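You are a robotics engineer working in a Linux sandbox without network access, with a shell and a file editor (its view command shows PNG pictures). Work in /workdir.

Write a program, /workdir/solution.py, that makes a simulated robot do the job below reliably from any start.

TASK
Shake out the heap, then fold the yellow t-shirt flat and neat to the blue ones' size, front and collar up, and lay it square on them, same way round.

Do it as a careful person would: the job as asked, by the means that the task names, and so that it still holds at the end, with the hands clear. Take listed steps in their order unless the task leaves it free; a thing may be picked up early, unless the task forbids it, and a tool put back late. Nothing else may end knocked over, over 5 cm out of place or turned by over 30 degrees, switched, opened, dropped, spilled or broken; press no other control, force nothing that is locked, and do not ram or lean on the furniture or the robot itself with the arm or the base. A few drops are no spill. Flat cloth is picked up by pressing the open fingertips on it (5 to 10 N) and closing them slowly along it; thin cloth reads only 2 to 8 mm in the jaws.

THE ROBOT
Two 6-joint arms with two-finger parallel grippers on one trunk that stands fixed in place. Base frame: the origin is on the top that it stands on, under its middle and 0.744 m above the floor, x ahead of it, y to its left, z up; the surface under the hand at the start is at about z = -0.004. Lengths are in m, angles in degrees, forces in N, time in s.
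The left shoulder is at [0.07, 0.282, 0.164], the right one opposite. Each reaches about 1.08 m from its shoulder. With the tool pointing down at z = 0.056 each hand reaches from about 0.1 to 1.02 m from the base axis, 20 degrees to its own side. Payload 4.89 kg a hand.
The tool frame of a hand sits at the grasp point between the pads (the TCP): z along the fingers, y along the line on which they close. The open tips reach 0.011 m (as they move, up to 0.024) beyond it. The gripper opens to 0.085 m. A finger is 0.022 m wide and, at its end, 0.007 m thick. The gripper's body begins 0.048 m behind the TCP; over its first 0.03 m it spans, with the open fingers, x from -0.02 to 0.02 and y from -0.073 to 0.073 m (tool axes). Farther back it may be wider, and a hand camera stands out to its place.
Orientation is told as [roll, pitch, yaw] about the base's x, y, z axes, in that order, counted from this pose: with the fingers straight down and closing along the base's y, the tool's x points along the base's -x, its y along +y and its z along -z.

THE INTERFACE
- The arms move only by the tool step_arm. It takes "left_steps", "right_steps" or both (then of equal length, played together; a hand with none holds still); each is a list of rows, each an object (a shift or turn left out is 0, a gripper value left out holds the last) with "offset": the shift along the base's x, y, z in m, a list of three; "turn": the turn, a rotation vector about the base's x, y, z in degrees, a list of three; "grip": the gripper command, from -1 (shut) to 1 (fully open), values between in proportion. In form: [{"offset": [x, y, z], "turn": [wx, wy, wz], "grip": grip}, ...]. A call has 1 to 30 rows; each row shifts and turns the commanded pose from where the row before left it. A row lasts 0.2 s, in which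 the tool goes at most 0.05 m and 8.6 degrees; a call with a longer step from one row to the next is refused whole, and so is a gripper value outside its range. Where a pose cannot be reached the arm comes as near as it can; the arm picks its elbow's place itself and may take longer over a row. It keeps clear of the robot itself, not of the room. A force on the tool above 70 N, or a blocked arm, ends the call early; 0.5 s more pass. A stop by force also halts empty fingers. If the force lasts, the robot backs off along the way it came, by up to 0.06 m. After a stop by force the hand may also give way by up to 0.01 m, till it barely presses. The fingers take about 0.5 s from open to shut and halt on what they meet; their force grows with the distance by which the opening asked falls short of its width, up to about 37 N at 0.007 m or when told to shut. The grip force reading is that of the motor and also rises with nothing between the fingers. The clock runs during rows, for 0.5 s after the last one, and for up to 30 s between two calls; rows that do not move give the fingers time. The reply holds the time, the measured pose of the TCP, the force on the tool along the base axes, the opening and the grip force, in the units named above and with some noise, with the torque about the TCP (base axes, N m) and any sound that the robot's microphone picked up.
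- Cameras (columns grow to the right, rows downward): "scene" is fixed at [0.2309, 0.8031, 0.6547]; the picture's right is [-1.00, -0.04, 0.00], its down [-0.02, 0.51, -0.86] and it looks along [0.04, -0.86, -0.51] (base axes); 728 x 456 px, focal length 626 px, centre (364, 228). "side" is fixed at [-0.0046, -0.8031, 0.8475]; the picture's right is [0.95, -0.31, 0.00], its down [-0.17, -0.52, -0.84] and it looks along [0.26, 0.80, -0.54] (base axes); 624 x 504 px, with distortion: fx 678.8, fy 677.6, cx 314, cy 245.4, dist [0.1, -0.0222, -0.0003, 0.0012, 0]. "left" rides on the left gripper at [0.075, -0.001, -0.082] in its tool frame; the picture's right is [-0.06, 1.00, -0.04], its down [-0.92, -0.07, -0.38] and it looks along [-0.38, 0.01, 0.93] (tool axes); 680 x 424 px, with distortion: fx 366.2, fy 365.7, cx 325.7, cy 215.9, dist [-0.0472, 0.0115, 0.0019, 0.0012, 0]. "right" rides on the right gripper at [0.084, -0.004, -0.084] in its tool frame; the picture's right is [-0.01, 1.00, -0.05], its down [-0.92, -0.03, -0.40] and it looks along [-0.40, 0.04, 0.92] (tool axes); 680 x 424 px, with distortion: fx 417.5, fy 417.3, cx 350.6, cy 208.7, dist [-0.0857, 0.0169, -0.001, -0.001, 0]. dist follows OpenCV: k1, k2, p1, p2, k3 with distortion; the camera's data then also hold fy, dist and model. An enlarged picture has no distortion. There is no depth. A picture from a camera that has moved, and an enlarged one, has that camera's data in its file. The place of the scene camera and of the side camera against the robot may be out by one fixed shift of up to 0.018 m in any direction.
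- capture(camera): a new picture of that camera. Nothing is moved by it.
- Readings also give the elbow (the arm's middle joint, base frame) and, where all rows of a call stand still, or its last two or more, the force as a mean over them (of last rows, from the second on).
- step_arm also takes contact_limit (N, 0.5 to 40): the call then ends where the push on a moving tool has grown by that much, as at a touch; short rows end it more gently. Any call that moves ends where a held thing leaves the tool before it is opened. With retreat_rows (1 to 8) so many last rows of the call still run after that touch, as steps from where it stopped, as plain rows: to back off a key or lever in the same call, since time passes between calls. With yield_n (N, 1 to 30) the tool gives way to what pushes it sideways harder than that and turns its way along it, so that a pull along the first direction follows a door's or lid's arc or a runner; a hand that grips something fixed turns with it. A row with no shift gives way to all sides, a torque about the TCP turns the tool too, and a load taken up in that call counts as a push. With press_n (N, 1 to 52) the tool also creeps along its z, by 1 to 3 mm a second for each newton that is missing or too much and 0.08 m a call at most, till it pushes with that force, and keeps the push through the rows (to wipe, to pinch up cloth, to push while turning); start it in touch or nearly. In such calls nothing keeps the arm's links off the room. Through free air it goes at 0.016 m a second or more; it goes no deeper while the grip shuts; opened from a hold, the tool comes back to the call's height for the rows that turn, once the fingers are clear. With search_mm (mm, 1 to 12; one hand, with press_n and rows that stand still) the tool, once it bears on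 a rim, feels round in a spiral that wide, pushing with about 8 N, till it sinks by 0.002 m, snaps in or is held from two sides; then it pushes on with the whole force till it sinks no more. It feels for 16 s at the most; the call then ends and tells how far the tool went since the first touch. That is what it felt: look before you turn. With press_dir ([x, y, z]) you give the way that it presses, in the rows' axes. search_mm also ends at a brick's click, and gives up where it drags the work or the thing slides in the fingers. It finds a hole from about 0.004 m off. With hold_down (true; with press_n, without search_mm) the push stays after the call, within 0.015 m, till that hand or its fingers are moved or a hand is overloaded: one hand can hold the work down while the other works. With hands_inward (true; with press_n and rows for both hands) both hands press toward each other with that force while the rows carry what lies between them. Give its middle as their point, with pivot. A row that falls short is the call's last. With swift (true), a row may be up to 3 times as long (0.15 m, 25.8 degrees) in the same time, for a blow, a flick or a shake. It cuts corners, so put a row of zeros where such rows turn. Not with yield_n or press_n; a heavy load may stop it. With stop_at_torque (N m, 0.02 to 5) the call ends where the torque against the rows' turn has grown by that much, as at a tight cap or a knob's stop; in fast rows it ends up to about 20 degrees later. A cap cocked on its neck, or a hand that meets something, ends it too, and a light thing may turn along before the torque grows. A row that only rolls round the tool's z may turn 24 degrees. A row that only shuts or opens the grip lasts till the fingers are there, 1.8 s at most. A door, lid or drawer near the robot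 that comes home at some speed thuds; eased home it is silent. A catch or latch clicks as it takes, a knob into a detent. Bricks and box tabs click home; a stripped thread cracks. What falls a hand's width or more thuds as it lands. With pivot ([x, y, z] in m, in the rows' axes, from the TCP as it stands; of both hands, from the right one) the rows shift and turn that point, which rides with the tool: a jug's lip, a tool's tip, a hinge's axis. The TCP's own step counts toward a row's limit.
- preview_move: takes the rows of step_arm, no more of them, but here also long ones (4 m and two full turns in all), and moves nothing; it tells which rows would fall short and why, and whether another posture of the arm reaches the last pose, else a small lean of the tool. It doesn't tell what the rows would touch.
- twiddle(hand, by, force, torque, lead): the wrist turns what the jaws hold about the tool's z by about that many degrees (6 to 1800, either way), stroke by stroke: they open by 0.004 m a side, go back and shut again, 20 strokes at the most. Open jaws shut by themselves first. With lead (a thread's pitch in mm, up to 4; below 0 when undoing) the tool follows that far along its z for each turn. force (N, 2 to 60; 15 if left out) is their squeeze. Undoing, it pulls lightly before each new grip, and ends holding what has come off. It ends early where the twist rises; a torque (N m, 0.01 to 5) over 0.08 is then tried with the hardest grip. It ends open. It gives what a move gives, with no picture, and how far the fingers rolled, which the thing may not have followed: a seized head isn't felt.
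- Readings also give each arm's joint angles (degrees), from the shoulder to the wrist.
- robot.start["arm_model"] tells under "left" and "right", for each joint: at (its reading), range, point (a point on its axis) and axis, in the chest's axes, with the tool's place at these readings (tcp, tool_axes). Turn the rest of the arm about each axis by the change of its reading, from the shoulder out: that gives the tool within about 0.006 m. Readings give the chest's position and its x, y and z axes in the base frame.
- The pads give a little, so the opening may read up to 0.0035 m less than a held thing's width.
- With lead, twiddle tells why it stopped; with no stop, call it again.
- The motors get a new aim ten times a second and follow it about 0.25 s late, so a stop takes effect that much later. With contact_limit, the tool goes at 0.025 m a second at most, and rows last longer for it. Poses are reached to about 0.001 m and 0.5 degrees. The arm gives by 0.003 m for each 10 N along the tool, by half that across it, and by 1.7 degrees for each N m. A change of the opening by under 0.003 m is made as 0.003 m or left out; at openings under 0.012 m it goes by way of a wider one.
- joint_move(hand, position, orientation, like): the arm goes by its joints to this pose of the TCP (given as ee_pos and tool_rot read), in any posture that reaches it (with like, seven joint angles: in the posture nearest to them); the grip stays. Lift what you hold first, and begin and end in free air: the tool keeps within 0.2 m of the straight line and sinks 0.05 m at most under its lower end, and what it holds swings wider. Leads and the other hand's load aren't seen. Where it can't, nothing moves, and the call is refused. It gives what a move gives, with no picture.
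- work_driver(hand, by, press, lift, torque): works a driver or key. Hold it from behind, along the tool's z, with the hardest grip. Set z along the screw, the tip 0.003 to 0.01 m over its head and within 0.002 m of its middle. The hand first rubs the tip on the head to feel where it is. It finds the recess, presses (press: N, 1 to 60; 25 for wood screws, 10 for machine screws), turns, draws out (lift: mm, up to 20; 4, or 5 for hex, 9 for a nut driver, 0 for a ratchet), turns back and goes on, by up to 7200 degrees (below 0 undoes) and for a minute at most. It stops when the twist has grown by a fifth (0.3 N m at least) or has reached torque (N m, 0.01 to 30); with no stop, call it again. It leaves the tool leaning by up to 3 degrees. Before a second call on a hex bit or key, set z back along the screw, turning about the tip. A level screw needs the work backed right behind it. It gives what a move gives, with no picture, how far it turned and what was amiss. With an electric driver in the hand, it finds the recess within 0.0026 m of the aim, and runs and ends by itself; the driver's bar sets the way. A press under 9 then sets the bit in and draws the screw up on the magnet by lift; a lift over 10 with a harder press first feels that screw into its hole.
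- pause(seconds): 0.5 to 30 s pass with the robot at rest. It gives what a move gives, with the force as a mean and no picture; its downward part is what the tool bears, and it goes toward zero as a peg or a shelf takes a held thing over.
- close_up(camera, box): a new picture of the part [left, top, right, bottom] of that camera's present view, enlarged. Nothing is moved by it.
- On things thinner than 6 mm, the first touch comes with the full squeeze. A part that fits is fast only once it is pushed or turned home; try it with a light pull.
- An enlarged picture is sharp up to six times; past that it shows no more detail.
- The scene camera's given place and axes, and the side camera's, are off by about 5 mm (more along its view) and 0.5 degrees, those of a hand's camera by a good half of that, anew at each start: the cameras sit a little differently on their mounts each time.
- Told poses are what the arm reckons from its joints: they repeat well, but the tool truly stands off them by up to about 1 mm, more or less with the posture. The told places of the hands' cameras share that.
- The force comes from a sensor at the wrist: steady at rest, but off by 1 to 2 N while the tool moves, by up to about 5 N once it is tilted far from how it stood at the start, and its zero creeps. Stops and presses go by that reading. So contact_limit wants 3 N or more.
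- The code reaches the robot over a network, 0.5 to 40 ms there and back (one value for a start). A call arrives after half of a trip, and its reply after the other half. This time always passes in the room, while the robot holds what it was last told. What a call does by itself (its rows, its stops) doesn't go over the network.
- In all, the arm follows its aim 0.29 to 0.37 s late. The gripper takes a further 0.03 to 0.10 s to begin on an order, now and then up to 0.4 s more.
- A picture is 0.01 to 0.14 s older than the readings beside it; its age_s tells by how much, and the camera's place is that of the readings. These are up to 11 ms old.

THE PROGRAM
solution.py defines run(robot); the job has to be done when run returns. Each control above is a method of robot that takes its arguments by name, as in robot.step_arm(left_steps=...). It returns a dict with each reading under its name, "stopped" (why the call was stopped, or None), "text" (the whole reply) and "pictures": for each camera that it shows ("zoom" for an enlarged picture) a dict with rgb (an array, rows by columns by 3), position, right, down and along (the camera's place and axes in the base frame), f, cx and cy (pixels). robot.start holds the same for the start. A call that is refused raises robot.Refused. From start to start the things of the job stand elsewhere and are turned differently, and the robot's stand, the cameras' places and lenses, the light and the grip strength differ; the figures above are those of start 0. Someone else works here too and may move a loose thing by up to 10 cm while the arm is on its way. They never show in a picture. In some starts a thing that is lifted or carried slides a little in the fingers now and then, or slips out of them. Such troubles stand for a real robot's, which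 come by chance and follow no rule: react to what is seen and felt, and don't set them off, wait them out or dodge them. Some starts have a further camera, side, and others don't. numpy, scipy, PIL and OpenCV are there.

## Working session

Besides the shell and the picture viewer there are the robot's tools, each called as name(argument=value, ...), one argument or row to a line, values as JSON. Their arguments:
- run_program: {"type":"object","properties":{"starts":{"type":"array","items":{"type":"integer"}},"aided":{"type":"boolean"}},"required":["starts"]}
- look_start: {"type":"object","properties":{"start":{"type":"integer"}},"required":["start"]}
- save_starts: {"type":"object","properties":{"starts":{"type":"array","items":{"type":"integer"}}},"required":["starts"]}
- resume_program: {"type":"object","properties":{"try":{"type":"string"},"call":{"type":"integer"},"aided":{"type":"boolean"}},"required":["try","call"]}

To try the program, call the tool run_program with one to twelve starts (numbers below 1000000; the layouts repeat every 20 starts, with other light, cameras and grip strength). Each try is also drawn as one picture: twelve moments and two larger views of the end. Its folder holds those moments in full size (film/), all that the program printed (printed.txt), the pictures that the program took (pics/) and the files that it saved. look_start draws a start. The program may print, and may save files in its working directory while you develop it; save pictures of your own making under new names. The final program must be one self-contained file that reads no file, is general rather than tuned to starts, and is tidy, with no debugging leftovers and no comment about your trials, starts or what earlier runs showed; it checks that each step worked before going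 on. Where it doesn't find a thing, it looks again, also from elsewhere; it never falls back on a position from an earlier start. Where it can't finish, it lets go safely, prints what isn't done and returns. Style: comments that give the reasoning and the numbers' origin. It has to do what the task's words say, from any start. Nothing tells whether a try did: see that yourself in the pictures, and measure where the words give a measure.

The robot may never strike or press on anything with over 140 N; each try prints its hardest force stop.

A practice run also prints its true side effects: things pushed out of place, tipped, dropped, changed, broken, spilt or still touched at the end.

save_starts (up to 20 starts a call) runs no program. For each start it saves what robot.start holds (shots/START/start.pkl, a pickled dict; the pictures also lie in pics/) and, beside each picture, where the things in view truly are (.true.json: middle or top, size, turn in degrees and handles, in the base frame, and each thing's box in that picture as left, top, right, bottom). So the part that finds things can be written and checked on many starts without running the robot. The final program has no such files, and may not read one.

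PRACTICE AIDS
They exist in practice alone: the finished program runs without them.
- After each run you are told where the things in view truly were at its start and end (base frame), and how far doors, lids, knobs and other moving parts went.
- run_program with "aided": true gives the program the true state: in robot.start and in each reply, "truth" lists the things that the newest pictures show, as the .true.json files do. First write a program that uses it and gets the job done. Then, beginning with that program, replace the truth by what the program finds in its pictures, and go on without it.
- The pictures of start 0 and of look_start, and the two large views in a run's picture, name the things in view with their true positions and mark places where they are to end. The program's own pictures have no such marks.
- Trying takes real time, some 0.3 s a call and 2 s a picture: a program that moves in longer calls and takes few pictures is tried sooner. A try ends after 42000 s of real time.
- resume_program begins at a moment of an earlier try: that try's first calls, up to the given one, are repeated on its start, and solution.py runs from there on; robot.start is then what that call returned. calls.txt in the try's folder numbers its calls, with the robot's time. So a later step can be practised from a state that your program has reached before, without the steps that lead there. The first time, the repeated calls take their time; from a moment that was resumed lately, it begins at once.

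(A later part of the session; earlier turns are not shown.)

View /workdir/my/m.png

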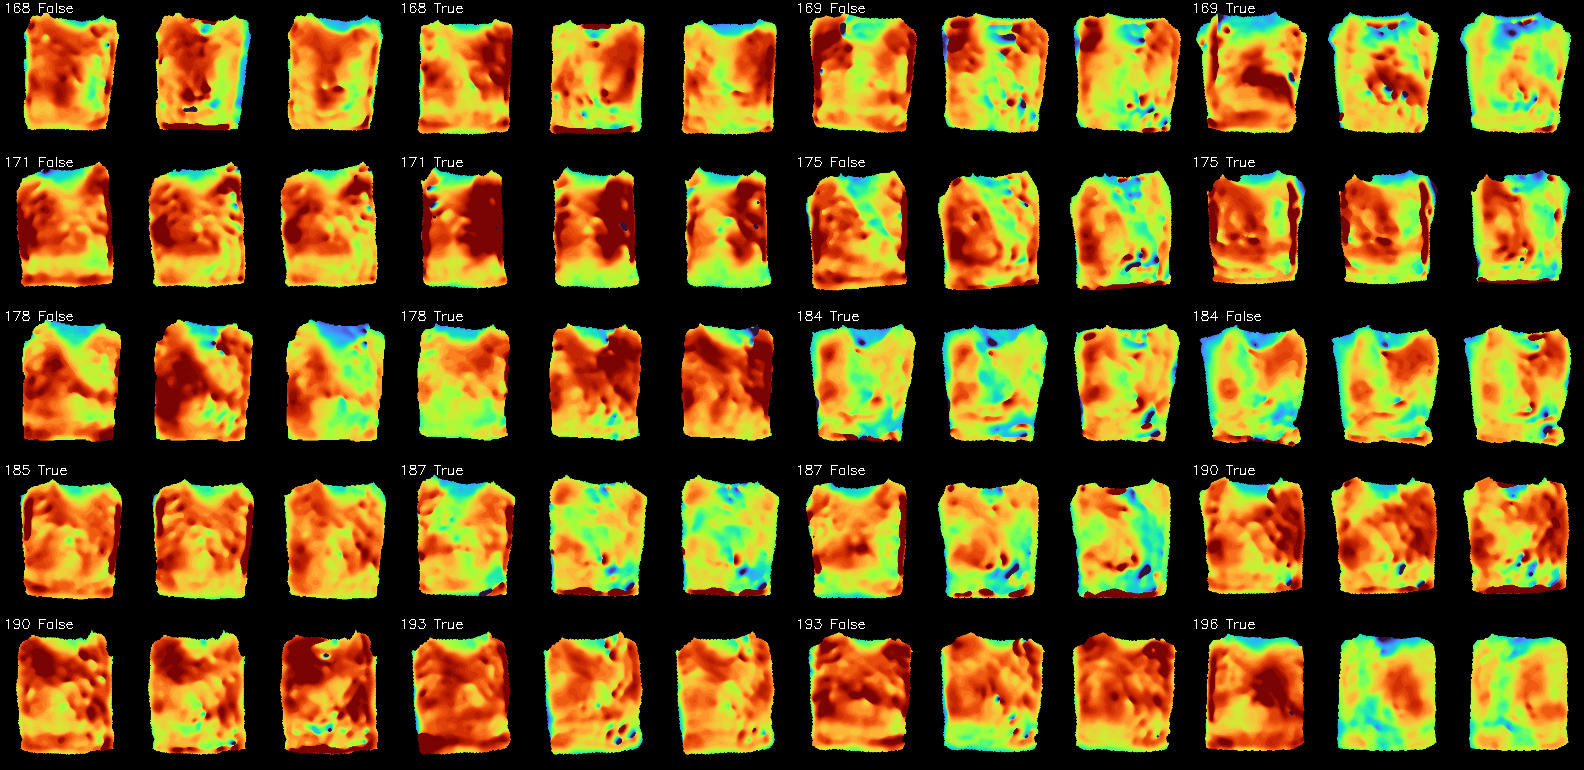

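```bash
cd /workdir && ls && wc -l src/* && cat src/80_job.py
```

```text
dev
my
old
pics
runs
shots
solution.py
src
start0
   26 src/00_head.py
   49 src/10_geom.py
   79 src/20_arm.py
  142 src/30_camera.py
   24 src/40_table.py
   45 src/42_pile.py
   79 src/44_shirt.py
   46 src/45_room.py
   95 src/46_shape.py
   72 src/47_checks.py
  134 src/50_motion.py
  150 src/55_plan.py
   74 src/57_look.py
  111 src/60_hands.py
  115 src/65_tracks.py
  107 src/67_places.py
  127 src/70_eyes.py
  281 src/80_job.py
 1756 total


# ---------------------------------------------------------------------------- the job

class Folder(Observer):
    """Each step looks at the shirt, moves it once, and leaves it lying on the table."""

    def __init__(self, robot):
        super().__init__(robot)
        self.ranked, self.ranked_for = {}, None
        self.tried = []  # where the hands have gone for the shirt in vain since it was last lifted
        self.tolerance = 0.016  # for the folded shirt's size and place; it grows with each attempt

    def places(self, ranking):
        """A ranking of places takes some seconds, so it is kept while the pile stays where it is."""
        if self.ranked_for is None or np.linalg.norm(self.ranked_for - self.pile.middle) > 0.02:
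            self.ranked, self.ranked_for = {}, self.pile.middle
        if ranking not in self.ranked:
            self.ranked[ranking] = ranking(self.room, self.stance, self.pile)
        return self.ranked[ranking]

    def best_laying(self, options, hanging, holders=None):
        """Of the options (cost, holds, end, ahead), the one that costs least with its plan."""
        best, bound = (None, None), np.inf
        for option in sorted(options, key=lambda one: one[0])[:120]:
            if option[0] < bound - 1:
                tracks = laying_tracks(option[1], hanging, *option[2:], self.room.table_z)
                plan = plan_tracks(self.room, tracks[:, -4:] if holders else tracks, self.stance, holders, bound - option[0])
                if plan:
                    best, bound = (plan, option[1:]), option[0] + plan.cost
        return best

    def take_up(self, options, hanging, floor):
        """Pinches the shirt for the best of the options; gives that and its plan, or two Nones.
        Where a pinch has missed, it bites deeper the next time; after that, the place is left alone."""
        def tries(hold):
            return sum(np.linalg.norm(hold.rim - rim) < 0.03 for rim in self.tried)

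        options = [(cost, [hold._replace(bite=hold.bite + 0.012 * tries(hold)) for hold in holds], end, ahead)
                   for cost, holds, end, ahead in options if max(map(tries, holds)) < 2]
        plan, option = self.best_laying(options, hanging)
        if plan:
            self.tried += [hold.rim for hold in option[0]]
            if not self.pinch(plan, floor):
                raise Missed
            self.tried = []
        return plan, option

    def shake_and_lay(self, options, hanging, floor=0.11):
        """Takes the shirt up, shakes it and lays it down. Gives the way it was drawn, or None if
        none of the options can be reached."""
        plan, option = self.take_up(options, hanging, floor)
        if plan is None:
            return None
        holds, end, ahead = option
        self.shirt_area = np.vstack([self.shirt_area, end])
        self.follow(plan.stances[3:-4], CARRY_ROW)
        if len(holds) == 2:
            tracks = laying_tracks(holds, hanging, end, ahead, self.room.table_z, self.pull_taut())
            taut = plan_tracks(self.room, tracks[:, -4:], self.stance, plan.hands)
            if taut and self.room.is_free([self.stance, taut.stances[0]]):
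                plan = taut
            self.follow(plan.stances[-5:-4])
        self.shake()
        self.finish(plan, -4, LAY_ROW)
        side = 0.24 if len(holds) == 2 else 0.08
        self.shirt_area = placed([[0.02, side], [0.02, -side], [-hanging, side], [-hanging, -side]], end, ahead)
        return ahead

    def draw_out(self, mask, drawn, bite):
        """Hangs the shirt up by one tip and lays it in a line. What hung lowest, and so lies last,
        is a hem corner or a cuff; that tip is the one to take the next time."""
        tips, pile = tips_of(mask), depth_inside(polygon_mask(corners_of(self.pile)))
        last = min((rim @ drawn for rim, _, _ in tips), default=0.0)
        # A little chance keeps the shirt from landing again and again where the next step fails.
        places = [place._replace(cost=place.cost + RANDOM.uniform(0, 3)) for place in self.places(line_places)[:8]]
        options = []
        for rim, out, angle in tips:
            on_pile = sample(pile, rim - bite * out)[0] > 0  # then the fingers stay clear of the blue cloth
            holds = [Hold(rim, out, bite, (PILE_HEIGHT + 0.005) * on_pile)]
            cost = angle / 10 + 100 * (rim @ drawn - last) + 20 * on_pile
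            options += [(cost + place.cost, holds, place.origin, place.along) for place in places]
        return self.shake_and_lay(options, LINE_LENGTH, 0.16)

    def spread_by_ends(self, mask, drawn):
        """Stretches the shirt between the two ends of its line. It then hangs flat but for one fold."""
        tips = sorted(tips_of(mask), key=lambda tip: tip[0] @ drawn)
        if np.linalg.norm(tips[0][0] - tips[-1][0]) < 0.43:
            return None
        holds = [Hold(rim, unit(out + sign * drawn), BITE) for (rim, out, _), sign in ((tips[0], -1), (tips[-1], 1))]
        options = [(place.cost - 2 * perp(place.along) @ unit(pair[0].rim - pair[1].rim), pair, place.origin, place.along)
                   for pair in (holds, holds[::-1]) for place in self.places(spread_places)]
        return self.shake_and_lay(options, SPREAD_LENGTH)

    def lay_flat(self, view, mask, shirt, by_hem, direct):
        """Hangs the shirt up by its hem or its shoulders. Lays it directly on its front where it can be
        folded, or else turned as far as possible toward that place."""
        sign = 1 if by_hem else -1
        holds = []
        for side in (sign, -sign):  # the first is on the left, seen from the shirt's middle
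            across = side * perp(shirt.down)
            if by_hem:
                point = rim_near(mask, on_shirt(shirt, (HEM - [0.035, 0]) * [1, side]), across)
                point, out = point - 0.02 * across + 0.03 * shirt.down, shirt.down
            else:
                point, out = on_shirt(shirt, SHOULDER * [1, side]), unit(0.4 * across - shirt.down)
            holds.append(Hold(rim_near(mask, point, out), out, BITE))
        if front_is_up(view, mask, shirt):
            holds.reverse()
        held = HEM[0] * shirt.size - BITE if by_hem else SHOULDER[0] + BITE
        hanging = held + 0.01 if by_hem else HEM[0] * shirt.size - held
        final = self.places(folding_places)
        choices = [(place.cost, 1, place) for place in final] if direct else [
            (place.cost - 30 * face * place.along @ final[0].along, face, place)
            for place in self.places(flat_places) for face in (1, -1)]
        return self.shake_and_lay([(cost, holds[::face], place.origin + held * place.along, sign * place.along)
                                   for cost, face, place in choices], hanging)

    def ready_to_fold(self, view, mask, shirt, lays):
        moves = folding_moves(shirt, self.pile, self.room.table_z, mask) if lies_flat(view, mask, shirt, lays) else []
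        if lays >= 3:  # the pile may stand where only one hand fits over it
            del moves[1:2]
        return bool(moves) and all(plan_tracks(self.room, tracks, self.stance) for tracks in moves)

    def shake_out(self):
        """Works the shirt from any state to lying flat on its front; gives its mask and its shape."""
        drawn = self.free_the_hands()  # the way that the shirt was last laid
        hung, lays = int(drawn.any()), 0  # how often in a row it was laid by one hand, or flat
        hem_first = True  # the two ends take turns, since a twist stays in the end that is held
        for _ in range(20):
            view, mask = self.find_the_shirt()
            shirt, laid = fit_shirt(mask), None
            # A crumpled shirt covers under half of its 0.145 square metres, and its rim follows the
            # outline for less than 0.7 m, by chance.
            known = area_of(mask) > 0.075 and shirt.matched.sum() > 68
            if known and self.ready_to_fold(view, mask, shirt, lays):
                return mask, shirt
            # One that stays narrow is twisted, and has to be hung up by a corner again.
            hopeful = known and lays < (6 if area_of(mask) > 0.12 else 2)
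            try:
                for direct, by_hem in itertools.product((True, False), (hem_first, not hem_first)):
                    if hopeful and worst_gap(shirt, HEM if by_hem else SHOULDER, 0.06) < 0.03:
                        laid = self.lay_flat(view, mask, shirt, by_hem, direct)
                    if laid is not None:
                        hem_first = not by_hem
                        break
                lays = 0 if laid is None else lays + 1
                if laid is None and hung >= 2:
                    laid = self.spread_by_ends(mask, drawn)
                drawn = self.draw_out(mask, drawn, BITE if drawn.any() else 0.04) if laid is None else laid
                hung = hung + 1 if laid is None else 0
            except Missed:
                continue
            if drawn is None:
                self.tried = []
                raise Failed("no tip of the shirt can be caught")
        raise Failed("the shirt doesn't come to lie flat")

    def free_the_hands(self):
        """If the shirt has slipped from one hand, the other lays it in a line. Else it is set down."""
        holders = [hand for hand in HANDS if self.holds_cloth(hand)]
        now = by_hand(self.stance)[holders[0]] if len(holders) == 1 else None
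        if now is not None and now[2] > 0.08:
            hold = Hold(now[:2], direction(now[3] + 90), BITE)
            options = [(place.cost, [hold], place.origin, place.along) for place in self.places(line_places)]
            plan, option = self.best_laying(options, LINE_LENGTH, holders)
            if plan:
                self.travel(plan.stances[0], 0.4)
                self.finish(plan, 1, LAY_ROW)
                self.shirt_area = np.array([option[1], option[1] - LINE_LENGTH * option[2]])
                return option[2]
        self.let_go()
        return np.zeros(2)

    def pinch_layers(self, tracks_for, mask, thickness, one_hand_will_do=False):
        """Pinches the shirt, looking again after a miss. The last time, less thickness will do."""
        for least in (thickness, thickness, thickness / 3):
            tracks = tracks_for(mask)
            plan = plan_near(self.room, tracks, self.stance)
            if one_hand_will_do and not plan:
                plan = plan_near(self.room, [np.mean(tracks, 0)], self.stance)
            if not plan:
                raise Failed("the hands can't reach the shirt where it lies")
            if self.pinch(plan, thickness=least):
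                return plan
            mask = self.find_the_shirt(0.007)[1]
        raise Failed("the fingers don't catch the cloth")

    def fold_side(self, mask, shirt, side, beneath):
        """A cuff that was turned under lies on top after the fold, and would make a lump. It is stroked
        out just over the layers beneath it; much lower, the fingers would drag the shirt along."""
        table_z, width, tuck = self.room.table_z, self.pile.width, tuck_of(mask, shirt, side)
        plan = self.pinch_layers(functools.partial(side_fold_tracks, shirt, side, width, table_z, beneath), mask, 0.0012)
        self.finish(plan, 3, FOLD_ROW, 0.04)
        self.smooth_sleeve(shirt, side, beneath, tuck)

    def smooth_sleeve(self, shirt, side, beneath, tuck, stroke=True):
        out = side * perp(shirt.down)
        bend = on_shirt(shirt, [CUFF[0], 0]) + (self.pile.width - 2 * BULGE - CUFF[1] * shirt.size + tuck) * out
        if tuck > 0.018 and stroke:
            self.stroke(cuff_track(bend, out, self.room.table_z + beneath + 0.014, tuck))
            bend = bend - 0.4 * tuck * out
        self.pat(bend + np.array([[-0.02, 0.015], [0.015, 0.015], [0.025, 0.045]]) @ [shirt.down, out], shirt.down, 0.002 + beneath / 3)

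    def crease_sides(self, strip):
        for side in (1, -1):
            spots = [[share * strip.length, side * (strip.width / 2 - 0.012)] for share in (-0.4, -0.16, 0.1, 0.34)]
            self.pat(placed(spots[::side], strip.middle, strip.up), strip.up, 0.001)

    def pat_fold(self, parcel):
        spots = [[0.016 - parcel.length / 2, across] for across in (-0.048, 0.048)]
        self.pat(placed(spots, self.pile.middle, self.pile.up), perp(self.pile.up), PILE_HEIGHT + 0.006)

    def pat_chest(self):
        self.pat(placed([[-0.04, 0], [0.02, 0]], self.pile.middle, self.pile.up), perp(self.pile.up), PILE_HEIGHT + 0.01)

    def fold(self, mask, shirt):
        """Both sides go in over the back, then the hem goes up to the collar. Two layers of cloth
        read at least 1.5 mm in the jaws, and four layers 2.1 mm."""
        self.tolerance += 0.002  # so that the shirt gets onto the pile in the end, even if not at its best
        first = max((1, -1), key=functools.partial(tuck_of, mask, shirt))
        self.fold_side(mask, shirt, first, 0.0)
        self.fold_side(self.find_the_shirt(0.007)[1], shirt, -first, 0.009)  # onto the first sleeve
        mask, strip = self.check_fold(strip_of(shirt, self.pile.width), 0.007, finished=False)
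        self.crease_sides(strip)
        mask, strip = self.check_fold(strip, 0.005, finished=False)
        plan = self.pinch_layers(functools.partial(half_fold_tracks, strip, self.room.table_z), mask, 0.0021)
        self.finish(plan, 3, FOLD_ROW)
        return self.check_fold(halved(strip), 0.012, finished=True)

    def check_fold(self, expected, height, finished):
        """The mask and the Parcel of the shirt, if it is folded as expected."""
        def look():
            view, mask = self.find_the_shirt(height)
            return mask, folded_square(view, mask, expected, self.tolerance, finished)

        self.shirt_area = corners_of(expected) + 0.02 * expected.up  # from that side, the hem's shadow shows
        return self.insist(look, 2)

    def stack(self, mask, parcel):
        """Carries the folded shirt onto the pile. Its eight layers read 5 mm or more in the jaws, which
        open wide at the end so that they spread the fold out again."""
        self.find_the_pile()
        tracks_for = functools.partial(stacking_tracks, parcel, self.pile, self.room.table_z)
        plan = self.pinch_layers(tracks_for, mask, 0.005, one_hand_will_do=True)
        self.follow(plan.stances[3:7], FOLD_ROW)
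        self.finish(plan, 7, (0.03, 8.3), 0.06)
        self.shirt_area = corners_of(self.pile)
        self.pat_fold(parcel)
        self.pat_chest()

    def insist(self, step, attempts, until=np.inf):
        """Repeats a step that fails, so often at most, and not after that time on the robot's clock."""
        for left in reversed(range(attempts)):
            try:
                return step()
            except Failed as failure:
                if not left or self.reading["time_s"] > until:
                    raise
                print("Trying again:", failure)

    def fold_and_check(self):
        self.insist(lambda: self.stack(*self.fold(*self.shake_out())), 10, 1400)
        tolerance = min(self.tolerance, 0.022)  # the task allows 2.5 cm, and the cameras may be out by 3 mm
        self.insist(lambda: check_on_pile(*self.find_the_shirt(PILE_HEIGHT + 0.02), self.pile, tolerance), 2)

    def work(self):
        """Once through takes about 200 s. A shirt that lies badly on the pile is only taken off again
        while there is ample time to get it back there."""
        self.insist(self.survey, 3, 300)
        self.insist(self.fold_and_check, 3, 800)


def run(robot):
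    folder = Folder(robot)
    try:
        folder.work()
    except Failed as failure:
        print("Not done: the shirt doesn't lie neatly folded on the pile:", failure)
        with contextlib.suppress(Failed):
            folder.let_go()
```

```bash
cd /workdir && cat src/60_hands.py src/65_tracks.py
```

```text
# ---------------------------------------------------------------------------- handling cloth
GIVE = 0.0003  # how far the arm gives along the tool for each newton


def backed_off(stance, hands, back, up=0.0):
    """The stance with these hands drawn back along their fingers, and raised."""
    stance = np.array(stance)
    for i in map(HANDS.index, hands):
        stance[i, :3] += up * UP - back * tool_axes(stance[i])[:, 2]
    return stance


class Hands(Arms):
    """The moves that all steps are made of."""

    room = None

    def travel(self, goal, floor=0.16, openings=None):
        route = find_route(self.room, self.stance, goal, self.room.table_z + floor)
        # Swift rows cut corners, so each corner is given twice, which makes a row of rest.
        self.play(blend([route[0], *np.repeat(route[1:-1], 2, 0), route[-1]], TRAVEL_ROW), openings, swift=True)

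    def follow(self, stances, row=PLAIN_ROW, openings=None):
        swift = {"swift": True} if row[0] > PLAIN_ROW[0] or row[1] > PLAIN_ROW[1] else {}
        self.play(blend([self.stance, *stances], row), openings, **swift)

    def holds_cloth(self, hand, thickness=0.0005):
        return thickness < self.opening(hand) < 0.018

    def pinch(self, plan, floor=0.11, thickness=0.0005):
        """The inner finger holds the cloth still while the outer one sweeps its rim up. For that
        the hand moves inward by half of what the fingers close. Tells whether each hand has caught
        that thickness of cloth; if not, they have let go again."""
        above, at, shut = plan.stances[:3].copy()
        wide = {hand: 2 * np.linalg.norm(by_hand(shut - at)[hand][:2]) + 0.004 for hand in plan.hands}
        self.travel(above, floor, wide)
        unloaded = self.upward_forces()
        # The tips should press with 5 to 8 N; much harder, they stick and jack the hand up as they close.
        for heights in ((0.022, 0.007, 0.0), [0.0], [0.0]):
            self.follow([backed_off(at, plan.hands, 0.0, up) for up in heights])
            forces = self.upward_forces() - unloaded
            lacking = np.minimum(np.clip(forces, 5, 8) - forces, 5) * np.isin(HANDS, plan.hands)
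            at[:, 2], shut[:, 2] = at[:, 2] - GIVE * lacking, shut[:, 2] - GIVE * lacking
            if -2 < lacking.min() and lacking.max() < 3:
                break
        # The last squeeze drives cloth under the fingertips, so the hand eases off the table for it.
        shares, rises = np.array([0.25, 0.5, 0.75, 1.0, 1.0]), (0, 0, 0, 0.002, 0.004)
        self.play([backed_off(at + (shut - at) * share, plan.hands, 0.0, up) for share, up in zip(shares, rises)],
                  {hand: wide[hand] * (1 - shares) for hand in plan.hands})
        if all(self.holds_cloth(hand, thickness) for hand in plan.hands):
            return True
        self.play([backed_off(shut + (at - shut) * share, plan.hands, 0.0, 0.004) for share in shares[:-1]],
                  {hand: wide[hand] * shares for hand in plan.hands})
        self.follow([above])
        return False

    def finish(self, plan, first, row, opening=RELEASE):
        """Follows the plan from this stance on, lets go, strokes the cloth flat and draws back."""
        self.follow(plan.stances[first:-2], row)
        self.follow(plan.stances[-3:], (0.025, 8.0), {hand: [max(RELEASE, opening / 2), opening] for hand in plan.hands})

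    def stroke(self, track, opening=RELEASE):
        """Smooths the cloth along a track, if a hand can get there. The next look tells how it lies."""
        plan = plan_tracks(self.room, [track], self.stance, opening=opening)
        try:
            if plan:
                self.travel(plan.stances[0], 0.09, {plan.hands[0]: opening})
                self.follow(plan.stances[1:], (0.03, 8.0))
        except Failed:
            self.let_go()

    def pat(self, spots, across, height):
        """Presses the cloth down to this height, with a fingertip on either side of each spot."""
        self.stroke([pose(spot, self.room.table_z + height + up, heading(across) - 90)
                     for spot in spots for up in (0.04, 0, 0, 0.04)], 2 * RELEASE)

    def shake(self):
        """Jerks the hands down and up, so that what clings together falls apart."""
        top = self.stance
        low = backed_off(top, filter(self.holds_cloth, HANDS), 0.0, -0.07)
        if self.room.is_free([top, low]):
            self.play([low, top] * 3, swift=True)

    def pull_taut(self):
        """Moves the hands apart until the cloth pulls, and gives the width at which it hangs straight."""
        def tips():
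            return self.stance[:, :3] + SHUT_REACH * tool_axes(self.stance)[..., 2]

        apart = np.outer([1, -1], pose(unit(tips()[0] - tips()[1]), 0))
        way = self.stance + np.arange(1, 9)[:, None, None] * 0.005 * apart
        way = way[np.minimum.accumulate(self.room.clearance(by_hand(way))) > 0]
        self.play(way, contact_limit=3.0)
        return np.linalg.norm(tips()[0] - tips()[1]) - 0.015 * bool(self.reading["stopped"])

    def let_go(self):
        """Sets down whatever is held, right where the hands are, and draws them back from it."""
        holders = np.array([self.holds_cloth(hand) for hand in HANDS])
        for height in (0.08, 0.16, 0.3) if holders.any() else ():
            low = self.stance.copy()
            low[holders & (low[:, 2] > height), 2] = height
            if self.room.is_free([self.stance, low]):
                self.follow([low])
                break
        shut = [hand for hand in HANDS if self.opening(hand) < 0.018]
        if shut:
            self.play([self.stance], {hand: 2 * RELEASE for hand in shut})
        down = [hand for hand, now in by_hand(self.stance).items() if now[2] < 0.1]
        if down:
            self.follow([backed_off(self.stance, down, 0.04, 0.03)])


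# ---------------------------------------------------------------------------- the fingertips' tracks
# A Hold is a place on the cloth's rim, the direction out of the cloth there, how much cloth goes
# into the jaws, and how high over the table it lies.
Hold = collections.namedtuple("Hold", "rim out bite height", defaults=[0.0])
BITE = 0.028  # leaves over a centimetre between the pads even if the rim is misjudged by as much
FOLD_BITE = 0.036
BULGE = 0.006  # how far the round of a side fold stands out beyond its line
TAPER = 0.007  # each side goes in this much farther at the hem, which flares out when the shirt is lifted
OVERLAP = 0.018  # the hem is laid so far beyond the collar; lifting the shirt rolls it back under it


def held_point(hold):
    return hold.rim - (hold.bite - 0.002) * hold.out


def pinch_poses(hold, table_z):
    """Open with the outer finger 2 cm off the cloth, then shut. 2 mm under the top make 5 to 10 N."""
    yaw, opening, top = heading(hold.out) - 90, hold.bite + 0.02, table_z + hold.height
    return [pose(held_point(hold) + (opening / 2 - 0.002) * hold.out, top - 0.002, yaw),
            pose(held_point(hold), top - 0.001, yaw)]


def fold_track(hold, point, inward, table_z, thickness, beneath=0.0):
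    """Carries the rim in a low arc over a fold of this thickness that is to run through point, and onto
    what lies beneath. The fingers lean over so that the cloth in them falls the right way."""
    radius = (point - held_point(hold)) @ inward
    foot = held_point(hold) + radius * inward
    track = pinch_poses(hold, table_z)
    landing = 1 - 0.6 * thickness / radius  # the round of the fold takes up some cloth
    for ahead, up, lean in ((-0.6, 0.55, 0), (0.1, 0.75, 15), (0.7 * landing, 0.4, 35), (landing, 0, 45)):
        track.append(pose(foot + ahead * radius * inward, table_z + thickness + up * radius, track[0][3], lean * inward))
    track[-1][2] += beneath
    return np.array(track + [track[-1] + pose(0.7 * hold.bite * inward, 0.003)])


def carrying_tracks(holds, table_z, ahead=None, stops=(), width=None):
    """Pinches at the holds, lifts them and carries them like a bar. On the way to the first stop it
    turns until the first hold is on the left of ahead; one hand alone turns its jaws that way.
    A stop gives the bar's middle, its height over the table, and how far the hands lean ahead."""
    points = np.array([held_point(hold) for hold in holds])
    start, offsets = points.mean(0), points - points.mean(0)
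    way = [(start - 0.04 * np.mean([hold.out for hold in holds], 0), 0.15, 0.0, np.zeros(2))]
    if stops:
        if len(holds) == 2:
            turn = wrap(heading(perp(ahead)) - heading(offsets[0]))
        else:
            turn = wrap(heading(ahead) - heading(holds[0].out), 180)
        way += [(start + share * (stops[0][0] - start), min(stops[0][1], ceiling), share * turn, np.zeros(2))
                for share, ceiling in ((0.33, 0.3), (0.67, 0.45))]  # near its base, an arm can't raise its hand far
        way += [(middle, height, turn, lean * ahead) for middle, height, lean in stops]
    return np.array([pinch_poses(hold, table_z)
                     + [pose(placed(offset, middle, direction(turn)), table_z + height, heading(hold.out) - 90 + turn, lean)
                        for middle, height, turn, lean in way]
                     for hold, offset in zip(holds, offsets if width is None else unit(offsets) * width / 2)])


def laying_tracks(holds, hanging, end, ahead, table_z, width=None):
    """Lets the shirt hang free, then lays it down along a slope of 45 degrees that ends at end.
    The slope is 3 cm longer than the shirt, which draws out the end that touches first."""
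    top, start = hanging + 0.05, end - (hanging + 0.03) * ahead
    stops = [(start, top, 0), ((start + end) / 2, top / 2, 15), (end, 0.012, 30), (end + 0.7 * BITE * ahead, 0.01, 30)]
    return carrying_tracks(holds, table_z, ahead, stops, width)


def side_fold_tracks(shirt, side, width, table_z, beneath, mask=None):
    """Folds one side in by its hem and by the outermost point of its sleeve. Without a mask, the
    shirt is taken to lie just as its outline does; that serves to foresee the move."""
    out = side * perp(shirt.down)
    hem, sleeve = on_shirt(shirt, np.array([HEM - [0.02, 0], CUFF]) * [1, side])
    if mask is not None:
        rim = outline(mask)
        hem, sleeve = rim_near(mask, hem, out), rim_near(mask, rim[rim @ out > (rim @ out).max() - 0.012].mean(0), out)
    line = shirt.neck + (width / 2 - BULGE) * out
    return [fold_track(Hold(hem, out, BITE), line - TAPER * out, -out, table_z, 0.014),
            fold_track(Hold(sleeve, out, BITE), line, -out, table_z, 0.014, beneath)]


def cuff_track(bend, out, top, tuck):
    """Strokes over a cuff that is turned back by tuck, on a sleeve that is folded in. The fingers rise
    toward the end, so that they leave the cuff behind."""
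    return [pose(bend + before * out, top + up, heading(out))
            for before, up in ((tuck + 0.015, 0.045), (tuck + 0.015, 0), (0.025, 0), (-0.035, 0.016))]


def end_holds(parcel, inset, bite, mask):
    """Holds inside both corners of the end away from the collar, equally far from the middle."""
    ends = placed([[-parcel.length / 2, side * (parcel.width / 2 - inset)] for side in (1, -1)], parcel.middle, parcel.up)
    rims = ends if mask is None else [rim_near(mask, end, -parcel.up) for end in ends]
    return [Hold(rim, -parcel.up, np.clip(bite + (end - rim) @ parcel.up, 0.02, 0.06)) for rim, end in zip(rims, ends)]


def half_fold_tracks(strip, table_z, mask=None):
    """Folds the hem up to the collar, along the line through the middles of the strip's two halves."""
    if mask is not None:
        upper = (MAP_XY[mask] - strip.middle) @ strip.up > 0
        top, bottom = MAP_XY[mask][upper].mean(0, float), MAP_XY[mask][~upper].mean(0, float)
        up = unit(top - bottom)
        strip = strip._replace(middle=top + (strip.middle - top) @ up * up, up=up)
    line = strip.middle + (OVERLAP / 2 + 0.006) * strip.up  # the round takes up 12 mm of cloth
    return [fold_track(hold, line, strip.up, table_z, 0.022) for hold in end_holds(strip, 0.018 + TAPER, BITE, mask)]


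def stacking_tracks(parcel, pile, table_z, mask=None):
    """Lifts the folded shirt by its fold and lays it down the other way up. The collar and the hem
    hang a little down the pile's side and are drawn up over its edge as the hands swing away from
    there, which keeps the shirt taut."""
    holds, ahead = end_holds(parcel, 0.021, FOLD_BITE, mask), -pile.up
    hanging, edge = parcel.length - FOLD_BITE, pile.middle - parcel.length / 2 * ahead
    stops = [(edge - 0.03 * ahead, PILE_HEIGHT + hanging + 0.04, 0)]
    for angle, short, lean in ((-3, 0.015, 0), (30, 0.015, 15), (60, 0.007, 10), (85, -0.002, 0)):
        up, forward = (hanging - short) * direction(angle)
        stops.append((edge + forward * ahead, PILE_HEIGHT + up, lean))
    stops.append((stops[-1][0] + 0.7 * FOLD_BITE * ahead, PILE_HEIGHT + 0.012, 0))
    return carrying_tracks(holds, table_z, ahead, stops)
```

```bash
cd /workdir && cat src/00_head.py src/10_geom.py src/20_arm.py src/30_camera.py src/40_table.py src/42_pile.py
```

```text
"""Shake out the yellow t-shirt, fold it to the size of the blue ones and lay it on them."""
import collections
import contextlib
import functools
import itertools
import math

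import cv2
import numpy as np
from scipy import ndimage, optimize
from scipy.spatial.transform import Rotation

HANDS = ("left", "right")
OTHER = {"left": "right", "right": "left"}
UP = np.array([0.0, 0.0, 1.0])
RANDOM = np.random.default_rng(0)


class Failed(Exception):
    """A step did not work; the caller looks again and decides how to go on."""


class Missed(Exception):
    """A pinch caught nothing, and has left the shirt as it was."""


# ---------------------------------------------------------------------------- geometry
# A pose is [x, y, z, yaw, lean_x, lean_y]: the tool points down, is turned by yaw about the
# vertical, and then its wrist leans toward the level vector (lean_x, lean_y), in degrees.
# Poses blend linearly, and the yaw is never wrapped, so the wrist stays inside its range.

def unit(v):
    v = np.asarray(v, float)
    return v / np.maximum(np.linalg.norm(v, axis=-1, keepdims=True), 1e-9)


def perp(v):
    """The level vector v, turned a quarter to the left."""
    return np.stack([-v[..., 1], v[..., 0]], -1)


def heading(v):
    return math.degrees(math.atan2(v[1], v[0]))


def direction(degrees):
    a = np.radians(degrees)
    return np.stack([np.cos(a), np.sin(a)], -1)


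def wrap(degrees, period=360.0):
    return (degrees + period / 2) % period - period / 2


def placed(points, origin, along):
    """Base-frame places of points that are given along a direction and to the left of it."""
    return origin + np.asarray(points, float) @ [along, perp(along)]


def pose(xy, z, yaw=0.0, lean=(0.0, 0.0)):
    return np.array([xy[0], xy[1], z, yaw, lean[0], lean[1]], float)


def tool_axes(poses):
    """The tool's x, y and z axes as the columns of a matrix, for each pose."""
    poses = np.asarray(poses, float)
    lean = np.radians(np.linalg.norm(poses[..., 4:], axis=-1, keepdims=True))
    wrist = np.concatenate([np.sin(lean) * unit(poses[..., 4:]), np.cos(lean)], -1)
    axes = np.zeros((*poses.shape[:-1], 3, 3))
    axes[..., :2, 0], axes[..., :2, 1], axes[..., 2, 2] = -direction(poses[..., 3]), direction(poses[..., 3] + 90), 1
    # Leaning is the same as mirroring in the level plane, and then in the one that leans half as far.
    normal = unit(wrist + UP)[..., None]
    return axes - 2 * normal * (np.swapaxes(normal, -1, -2) @ axes)


# ---------------------------------------------------------------------------- the robot's body
# Link lengths are those of robot.start["arm_model"]; the two arms mirror each other.
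SIDE = {"left": 1.0, "right": -1.0}
BASE = {"left": np.array([0.06, 0.42, 0.164]), "right": np.array([0.06, -0.42, 0.164])}
UPPER_ARM, FOREARM, WRIST, HAND_LENGTH = 0.425, 0.392, 0.1, 0.242
INSET_UPPER, INSET_FORE, INSET_WRIST = 0.138, 0.007, 0.134  # links' offsets toward the middle
FULL_OPEN = 0.085

# Each arm is a chain of balls: base, shoulder, upper arm, elbow, forearm, wrist, hand, the
# fingers' links, the camera, the cable box and the fingertips. The radii are the housings' half widths.
BALL_RADII = np.array([0.075, 0.066] + [0.066] * 2 + [0.055] * 5 + [0.062] * 3 + [0.044] * 5
                      + [0.046] * 6 + [0.043] * 3 + [0.026] * 2 + [0.026, 0.024] + [0.012] * 2)
# Its own parts the robot keeps farther apart than that, as preview_move tells: most at the big joints.
KEEP_OUT = BALL_RADII + ([0.03] + [0.04] * 4 + [0.03, 0.022, 0.028] + [0.04] * 4 + [0.016] * 7
                         + [0.008] * 11 + [0.024] * 2)
ROOT, MOVING, FRONT = slice(0, 7), slice(4, None), slice(17, -2)
# The camera mast between the arms: foot, bracket, and a pole that leans back by 13 degrees.
MAST = np.array([[0, 0, 0.03], [0.05, 0, 0.1], [-0.01, 0, 0.1], [-0.07, 0, 0.1]]
                + [[-0.23 * (z - 0.1), 0, z] for z in np.arange(0.16, 0.9, 0.06)])
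MAST_RADII = np.array([0.055] + [0.036] * 3 + [0.028] * (len(MAST) - 4))


def tip_reach(opening):
    """How far the fingertips stand beyond the TCP: 11 mm open and 24 mm shut, along the arc
    of the fingers' 57 mm links."""
    return math.sqrt(0.0571 ** 2 - (opening / 2 - 0.0054) ** 2) - 0.0324


def arm_balls(hand, poses):
    """Inverse kinematics, elbow up. Gives the balls' centres for each pose, and the slack to the
    arm's reach and joint ranges in m (2 mm count for a degree); below 0 it can't be reached."""
    poses = np.atleast_2d(poses)
    tcp, (tool_x, tool_y, tool_z) = poses[:, :3], np.moveaxis(tool_axes(poses), -1, 0)
    base, side = BASE[hand] + 0 * tcp, SIDE[hand]
    wrist3 = tcp - HAND_LENGTH * tool_z
    away = (wrist3 - base).T
    radius = np.maximum(np.hypot(away[0], away[1]), INSET_WRIST)
    swing = np.arctan2(away[1], away[0]) + side * np.arcsin(INSET_WRIST / radius)
    ahead = np.stack([np.cos(swing), np.sin(swing), 0 * swing], 1)
    inward = side * ahead[:, [1, 0, 2]] * [1, -1, 0]
    wrist_axis = side * unit(np.cross(inward, tool_z))
    wrist2 = wrist3 - WRIST * wrist_axis
    out, up = np.vecdot(wrist2 - base, ahead), wrist2[:, 2] - base[:, 2]
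    span = np.hypot(out, up)
    cosine = (UPPER_ARM ** 2 + span ** 2 - FOREARM ** 2) / (2 * UPPER_ARM * span)
    lift = (np.arctan2(out, up) - np.arccos(np.clip(cosine, -1, 1)))[:, None]
    elbow = base + UPPER_ARM * (np.sin(lift) * ahead + np.cos(lift) * UP)
    wrist1 = wrist2 - INSET_WRIST * inward
    roll = np.degrees(np.arctan2(-np.vecdot(tool_y, wrist_axis), -np.vecdot(tool_x, wrist_axis)))
    plain_roll = poses[:, 3] - np.degrees(swing)
    roll = plain_roll + wrap(roll - plain_roll)
    slack = np.min([0.805 - span, span - 0.15, radius - 0.16, (172 - np.abs(roll)) * 0.002,
                    (150 - np.abs(np.degrees(swing))) * 0.002, (0.9 - np.abs(np.vecdot(tool_z, inward))) * 0.2], axis=0)
    # Each row of balls: where it starts, its direction, and how far along that they lie.
    rows = [(base, UP + 0 * tcp, [-0.11, 0]), (base, inward, [0.08, 0.145]),
            (base + INSET_UPPER * inward, elbow - base, np.arange(1, 6) / 6), (elbow, inward, [0.145, 0.08, 0.02]),
            (elbow + INSET_FORE * inward, wrist1 - elbow, np.arange(1, 6) / 6), (wrist1, inward, [-0.01, 0.06]),
            (wrist2, wrist_axis, [-0.015, 0.04]), (wrist3, tool_z, [-0.015, 0.035, 0.08, 0.12, 0.16]),
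            (tcp - 0.05 * tool_z, tool_y, [-0.04, 0.04]), (tcp - 0.098 * tool_z, tool_x, [0.086]),
            (tcp - 0.11 * tool_z, tool_x, [-0.045]), (tcp, tool_y, [-0.035, 0.035])]
    balls = np.concatenate([start + np.reshape(steps, (-1, 1, 1)) * along for start, along, steps in rows])
    return balls.swapaxes(0, 1), slack


def ball_gap(a, a_radii, b, b_radii):
    """The smallest gap between two sets of balls, for each pose. For a distance d and summed radii
    r it takes (d * d - r * r) / 2r, which is one matrix product, and is true for small gaps."""
    one, other = np.ones((*a.shape[:-1], 6), np.float32), np.ones((*b.shape[:-1], 6), np.float32)
    one[..., :3], one[..., 3], one[..., 4] = a, a_radii, np.vecdot(a, a) - a_radii ** 2
    other[..., :3], other[..., 3], other[..., 5] = -2 * b, -2 * b_radii, np.vecdot(b, b) - b_radii ** 2
    gaps = one @ np.ascontiguousarray(np.swapaxes(other, -1, -2))
    gaps *= np.float32(0.5 / (a_radii[:, None] + b_radii))
    return gaps.min((-1, -2))


def arms_gap(one, other):
    return ball_gap(one, KEEP_OUT, other, KEEP_OUT)


# ---------------------------------------------------------------------------- pictures
# Pictures are redrawn as maps of a level plane: rows run along x and columns along y.
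CELL = 0.002
MAP_ORIGIN = np.array([-0.3, -0.95])
MAP_XY = np.stack(np.meshgrid(np.arange(650), np.arange(950), indexing="ij"), -1) * CELL + MAP_ORIGIN
MAP_XY = MAP_XY.astype(np.float32)


def to_cells(xy):
    """Base-frame points as (column, row) of a map, the order that OpenCV draws in."""
    return ((np.asarray(xy) - MAP_ORIGIN) / CELL)[..., ::-1]


def from_cells(cells):
    return np.asarray(cells, float)[..., ::-1] * CELL + MAP_ORIGIN


def sample(image, xy):
    cells = to_cells(xy)
    return ndimage.map_coordinates(image, [np.atleast_1d(cells[..., 1]), np.atleast_1d(cells[..., 0])],
                                   order=1, mode="nearest", output=float)


def blur(image, cells):
    return cv2.GaussianBlur(np.asarray(image, np.float32), (0, 0), cells)


def local_mean(values, mask, cells):
    """Round each cell, the mean of the values that lie in the mask."""
    return (blur(values * mask, cells) + 1e-4 * values[mask].mean()) / (blur(mask, cells) + 1e-4)


def disc(cells):
    return cv2.getStructuringElement(cv2.MORPH_ELLIPSE, (2 * cells + 1,) * 2)


def grow(mask, cells):
    """The mask widened by so many cells, or narrowed if they are below 0."""
    return (cv2.dilate if cells > 0 else cv2.erode)(mask.astype(np.uint8), disc(abs(cells))) > 0


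def polygon_mask(xy):
    mask = np.zeros(MAP_XY.shape[:2], np.uint8)
    return cv2.fillPoly(mask, [np.round(to_cells(xy)).astype(np.int32)], 1) > 0


def filled(mask):
    contours, _ = cv2.findContours(mask.astype(np.uint8), cv2.RETR_EXTERNAL, cv2.CHAIN_APPROX_SIMPLE)
    return cv2.drawContours(np.zeros(mask.shape, np.uint8), contours, -1, 1, cv2.FILLED) > 0


def largest_part(mask):
    count, labels, stats, _ = cv2.connectedComponentsWithStats(mask.astype(np.uint8))
    return labels == 1 + np.argmax(stats[1:, cv2.CC_STAT_AREA]) if count > 1 else mask


def area_of(mask):
    return mask.sum() * CELL ** 2


def outline(mask):
    contours, _ = cv2.findContours(mask.astype(np.uint8), cv2.RETR_EXTERNAL, cv2.CHAIN_APPROX_NONE)
    return from_cells(max(contours, key=cv2.contourArea)[:, 0])


def depth_inside(mask):
    """The distance to the mask's rim in m: above 0 inside it and below 0 outside."""
    inner, outer = (cv2.distanceTransform(m.astype(np.uint8), cv2.DIST_L2, 5) for m in (mask, ~mask))
    return (inner - outer) * CELL


def project(picture, points):
    """Pixels of base-frame points, by OpenCV's lens model; far off the picture if out of sight."""
    d = np.asarray(points, np.float32) - np.float32(picture["position"])
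    depth = np.maximum(d @ np.float32(picture["along"]), 1e-4)
    x, y = d @ np.float32(picture["right"]) / depth, d @ np.float32(picture["down"]) / depth
    k1, k2, p1, p2, k3 = (float(k) for k in picture.get("dist", [0] * 5))
    r2 = np.minimum(x * x + y * y, 2.0)
    scale = 1 + r2 * (k1 + r2 * (k2 + r2 * k3)) + 2 * np.clip(p1 * y + p2 * x, -0.1, 0.1)
    return np.stack([picture["cx"] + picture["f"] * (x * scale + p2 * r2),
                     picture["cy"] + picture.get("fy", picture["f"]) * (y * scale + p1 * r2)], -1)


def covered(picture, bodies):
    """The pixels that convex bodies cover, each given by its corners."""
    hidden = np.zeros(picture["rgb"].shape[:2], np.uint8)
    for pixels in np.clip(project(picture, bodies), -3000, 3000).astype(np.int32):
        cv2.fillConvexPoly(hidden, cv2.convexHull(pixels), 1)
    return hidden > 0


def hidden_by_fingers(picture, tool):
    parts = []
    for side in (-1, 1):
        # Tool-frame corners of a pad and of the link behind it, with 1 to 2 mm to spare.
        pad = [[x, side * y, z] for x in (-0.0125, 0.0125) for y, z in
               ((0.041, 0.0125), (0.051, 0.0125), (0.06, -0.008), (0.062, -0.03), (0.041, -0.03))]
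        link = [[x, side * y, z] for x in (-0.018, 0.018) for y, z in
                ((0.041, -0.024), (0.06, -0.022), (0.075, -0.035), (0.075, -0.06), (0.04, -0.06))]
        parts += [pad, link]
    return covered(picture, tool[:3] + np.array(parts) @ tool_axes(tool).T)


def hidden_by_robot(picture, hand, poses):
    """The pixels of a hand camera's picture that the open fingers, the arms or the mast cover."""
    own, other = (arm_balls(h, poses[h])[0][0] for h in (hand, OTHER[hand]))
    centres, radii = np.vstack([MAST, other, own[:12]]), np.concatenate([MAST_RADII, BALL_RADII, BALL_RADII[:12]])
    ahead = (centres - picture["position"]) @ picture["along"] > 1.5 * radii
    spokes = 1.25 * unit([d for d in itertools.product((-1, 0, 1), repeat=3) if any(d)])
    balls = centres[ahead, None] + radii[ahead, None, None] * spokes
    return covered(picture, balls) | hidden_by_fingers(picture, poses[hand])


class View:
    """A hand camera's picture, redrawn on the level plane at a given height."""

    def __init__(self, picture, hand, poses, height):
        self.picture, self.hand, self.poses = picture, hand, poses
        self.eye = np.array(picture["position"], float)
        points = np.dstack([MAP_XY, np.full(MAP_XY.shape[:2], height, np.float32)])
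        pixels = project(picture, points).astype(np.float32)
        free = (~hidden_by_robot(picture, hand, poses)).astype(np.uint8)
        self.seen = grow(cv2.remap(free, pixels, None, cv2.INTER_NEAREST) > 0, -2)
        self.rgb = cv2.remap(picture["rgb"], pixels, None, cv2.INTER_LINEAR, borderMode=cv2.BORDER_REPLICATE)
        self.clipped = blur(self.rgb.max(-1), 1.5) > 248  # overexposed, so without grain or true hue

    def colours(self):
        """Brightness, redness and warmth. They are logarithms, so shade and exposure hardly
        change the last two; the added 10 keeps the grain in dark pixels small."""
        red, green, blue = np.moveaxis(np.log(self.rgb.astype(np.float32) + 10), -1, 0)
        return np.dstack([(red + green) / 2, red - green, (red + green) / 2 - blue])


def shift_between(one, other):
    """How far things lie in the other view from their places in the first, if by 3 cm at most."""
    both = grow(one.seen & other.seen, -8) & (np.linalg.norm(MAP_XY - one.eye[:2], axis=-1) < 0.22)
    # Only fine detail counts, since the arms' soft shadows move.
    first, second = ((blur(light, 1) - blur(light, 4)) * both for light in (one.colours()[..., 0], other.colours()[..., 0]))
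    match = cv2.matchTemplate(second, first[15:-15, 15:-15], cv2.TM_CCORR_NORMED)
    return (np.array(np.unravel_index(match.argmax(), match.shape)) - 15) * CELL * (match.max() > 0.5)


# ---------------------------------------------------------------------------- the table

def find_table_edge(views, headings):
    """The straight line where the warm wood ends against the pale wall or floor, with its outward
    normal at one of these headings: (normal, distance from the origin, length seen)."""
    points, slopes = [], []
    for view in views:
        slope = -np.dstack(np.gradient(blur(view.colours()[..., 2], 2.0)))
        size = np.linalg.norm(slope, axis=-1)
        steep = (size > 0.015) & grow(view.seen, -4)  # grain and shadows stay under this
        steep &= np.linalg.norm(MAP_XY - view.eye[:2], axis=-1) < 1.5 * view.eye[2]
        points.append(MAP_XY[steep])
        slopes.append(slope[steep] / np.maximum(size[steep], 0.05)[:, None])
    points, slopes = np.concatenate(points), np.concatenate(slopes)
    best = (None, 0.0, 0.0)
    for normal in direction(np.asarray(headings, float)):
        facing = unit(slopes) @ normal > 0.95
        votes, steps = np.histogram(points[facing] @ normal, 650, (-0.1, 1.2), weights=slopes[facing] @ normal)
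        votes = ndimage.gaussian_filter1d(votes, 1.5) * CELL
        if votes.max() > best[2]:
            best = (normal, steps[votes.argmax()] + 0.001, votes.max())
    return best




# ---------------------------------------------------------------------------- the pile
# A folded shirt as seen from above: its middle, the direction toward its collar, and its size.
Parcel = collections.namedtuple("Parcel", "middle up length width")
PILE_HEIGHT = 0.04  # two folded shirts of 2 cm each


def fit_parcel(mask, up=None):
    """The rectangle round a folded shirt, turned as near to up as it can be, or else lengthwise."""
    rim = outline(mask)
    turns = direction(np.arange(0, 90, 0.5))
    spans = [np.percentile(rim @ axes.T, [4, 96], axis=0) for axes in (turns, perp(turns))]
    best = np.argmin(np.diff(spans[0], axis=0) * np.diff(spans[1], axis=0))
    sides = [turns[best], perp(turns[best]), -turns[best], -perp(turns[best])]
    middle = spans[0][:, best].mean() * sides[0] + spans[1][:, best].mean() * sides[1]
    sizes = [np.ptp(span[:, best]) for span in spans] * 2
    i = np.argmax(sizes if up is None else np.dot(sides, up))
    return Parcel(middle, sides[i], sizes[i], sizes[i - 1])


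def corners_of(parcel, extra=0.0):
    signs = np.array([[1, 1], [1, -1], [-1, -1], [-1, 1]])
    return placed(signs * [parcel.length / 2 + extra, parcel.width / 2 + extra], parcel.middle, parcel.up)


def find_blue(view, table):
    """The mask of the blue cloth on the table. Seen from the wood's colour, blue lies beyond grey."""
    hue = blur(view.colours()[..., 1:], 0.8) @ np.float32([1.0, 0.5])
    core = grow((hue < -0.13) & table, -3)
    if not core.any():
        return core
    rim_hue = 0.65 * np.median(hue[core]) + 0.35 * np.median(hue[table])
    return grow(grow((hue < rim_hue) & table & grow(core, 12), -1), 1)


def fit_pile(view, mask):
    """The pile as a Parcel. Its collar is at the end where the seams draw dark lines."""
    pile, light = fit_parcel(mask), view.colours()[..., 0]
    lines = np.maximum(local_mean(light, grow(mask, -4), 3) - blur(light, 0.8), 0) ** 2 * grow(mask, -10)

    def lines_at(up):
        return lines[np.linalg.norm(MAP_XY - pile.middle - pile.length / 2 * up, axis=-1) < 0.065].sum()

    return pile._replace(up=max(pile.up, -pile.up, key=lines_at))
```

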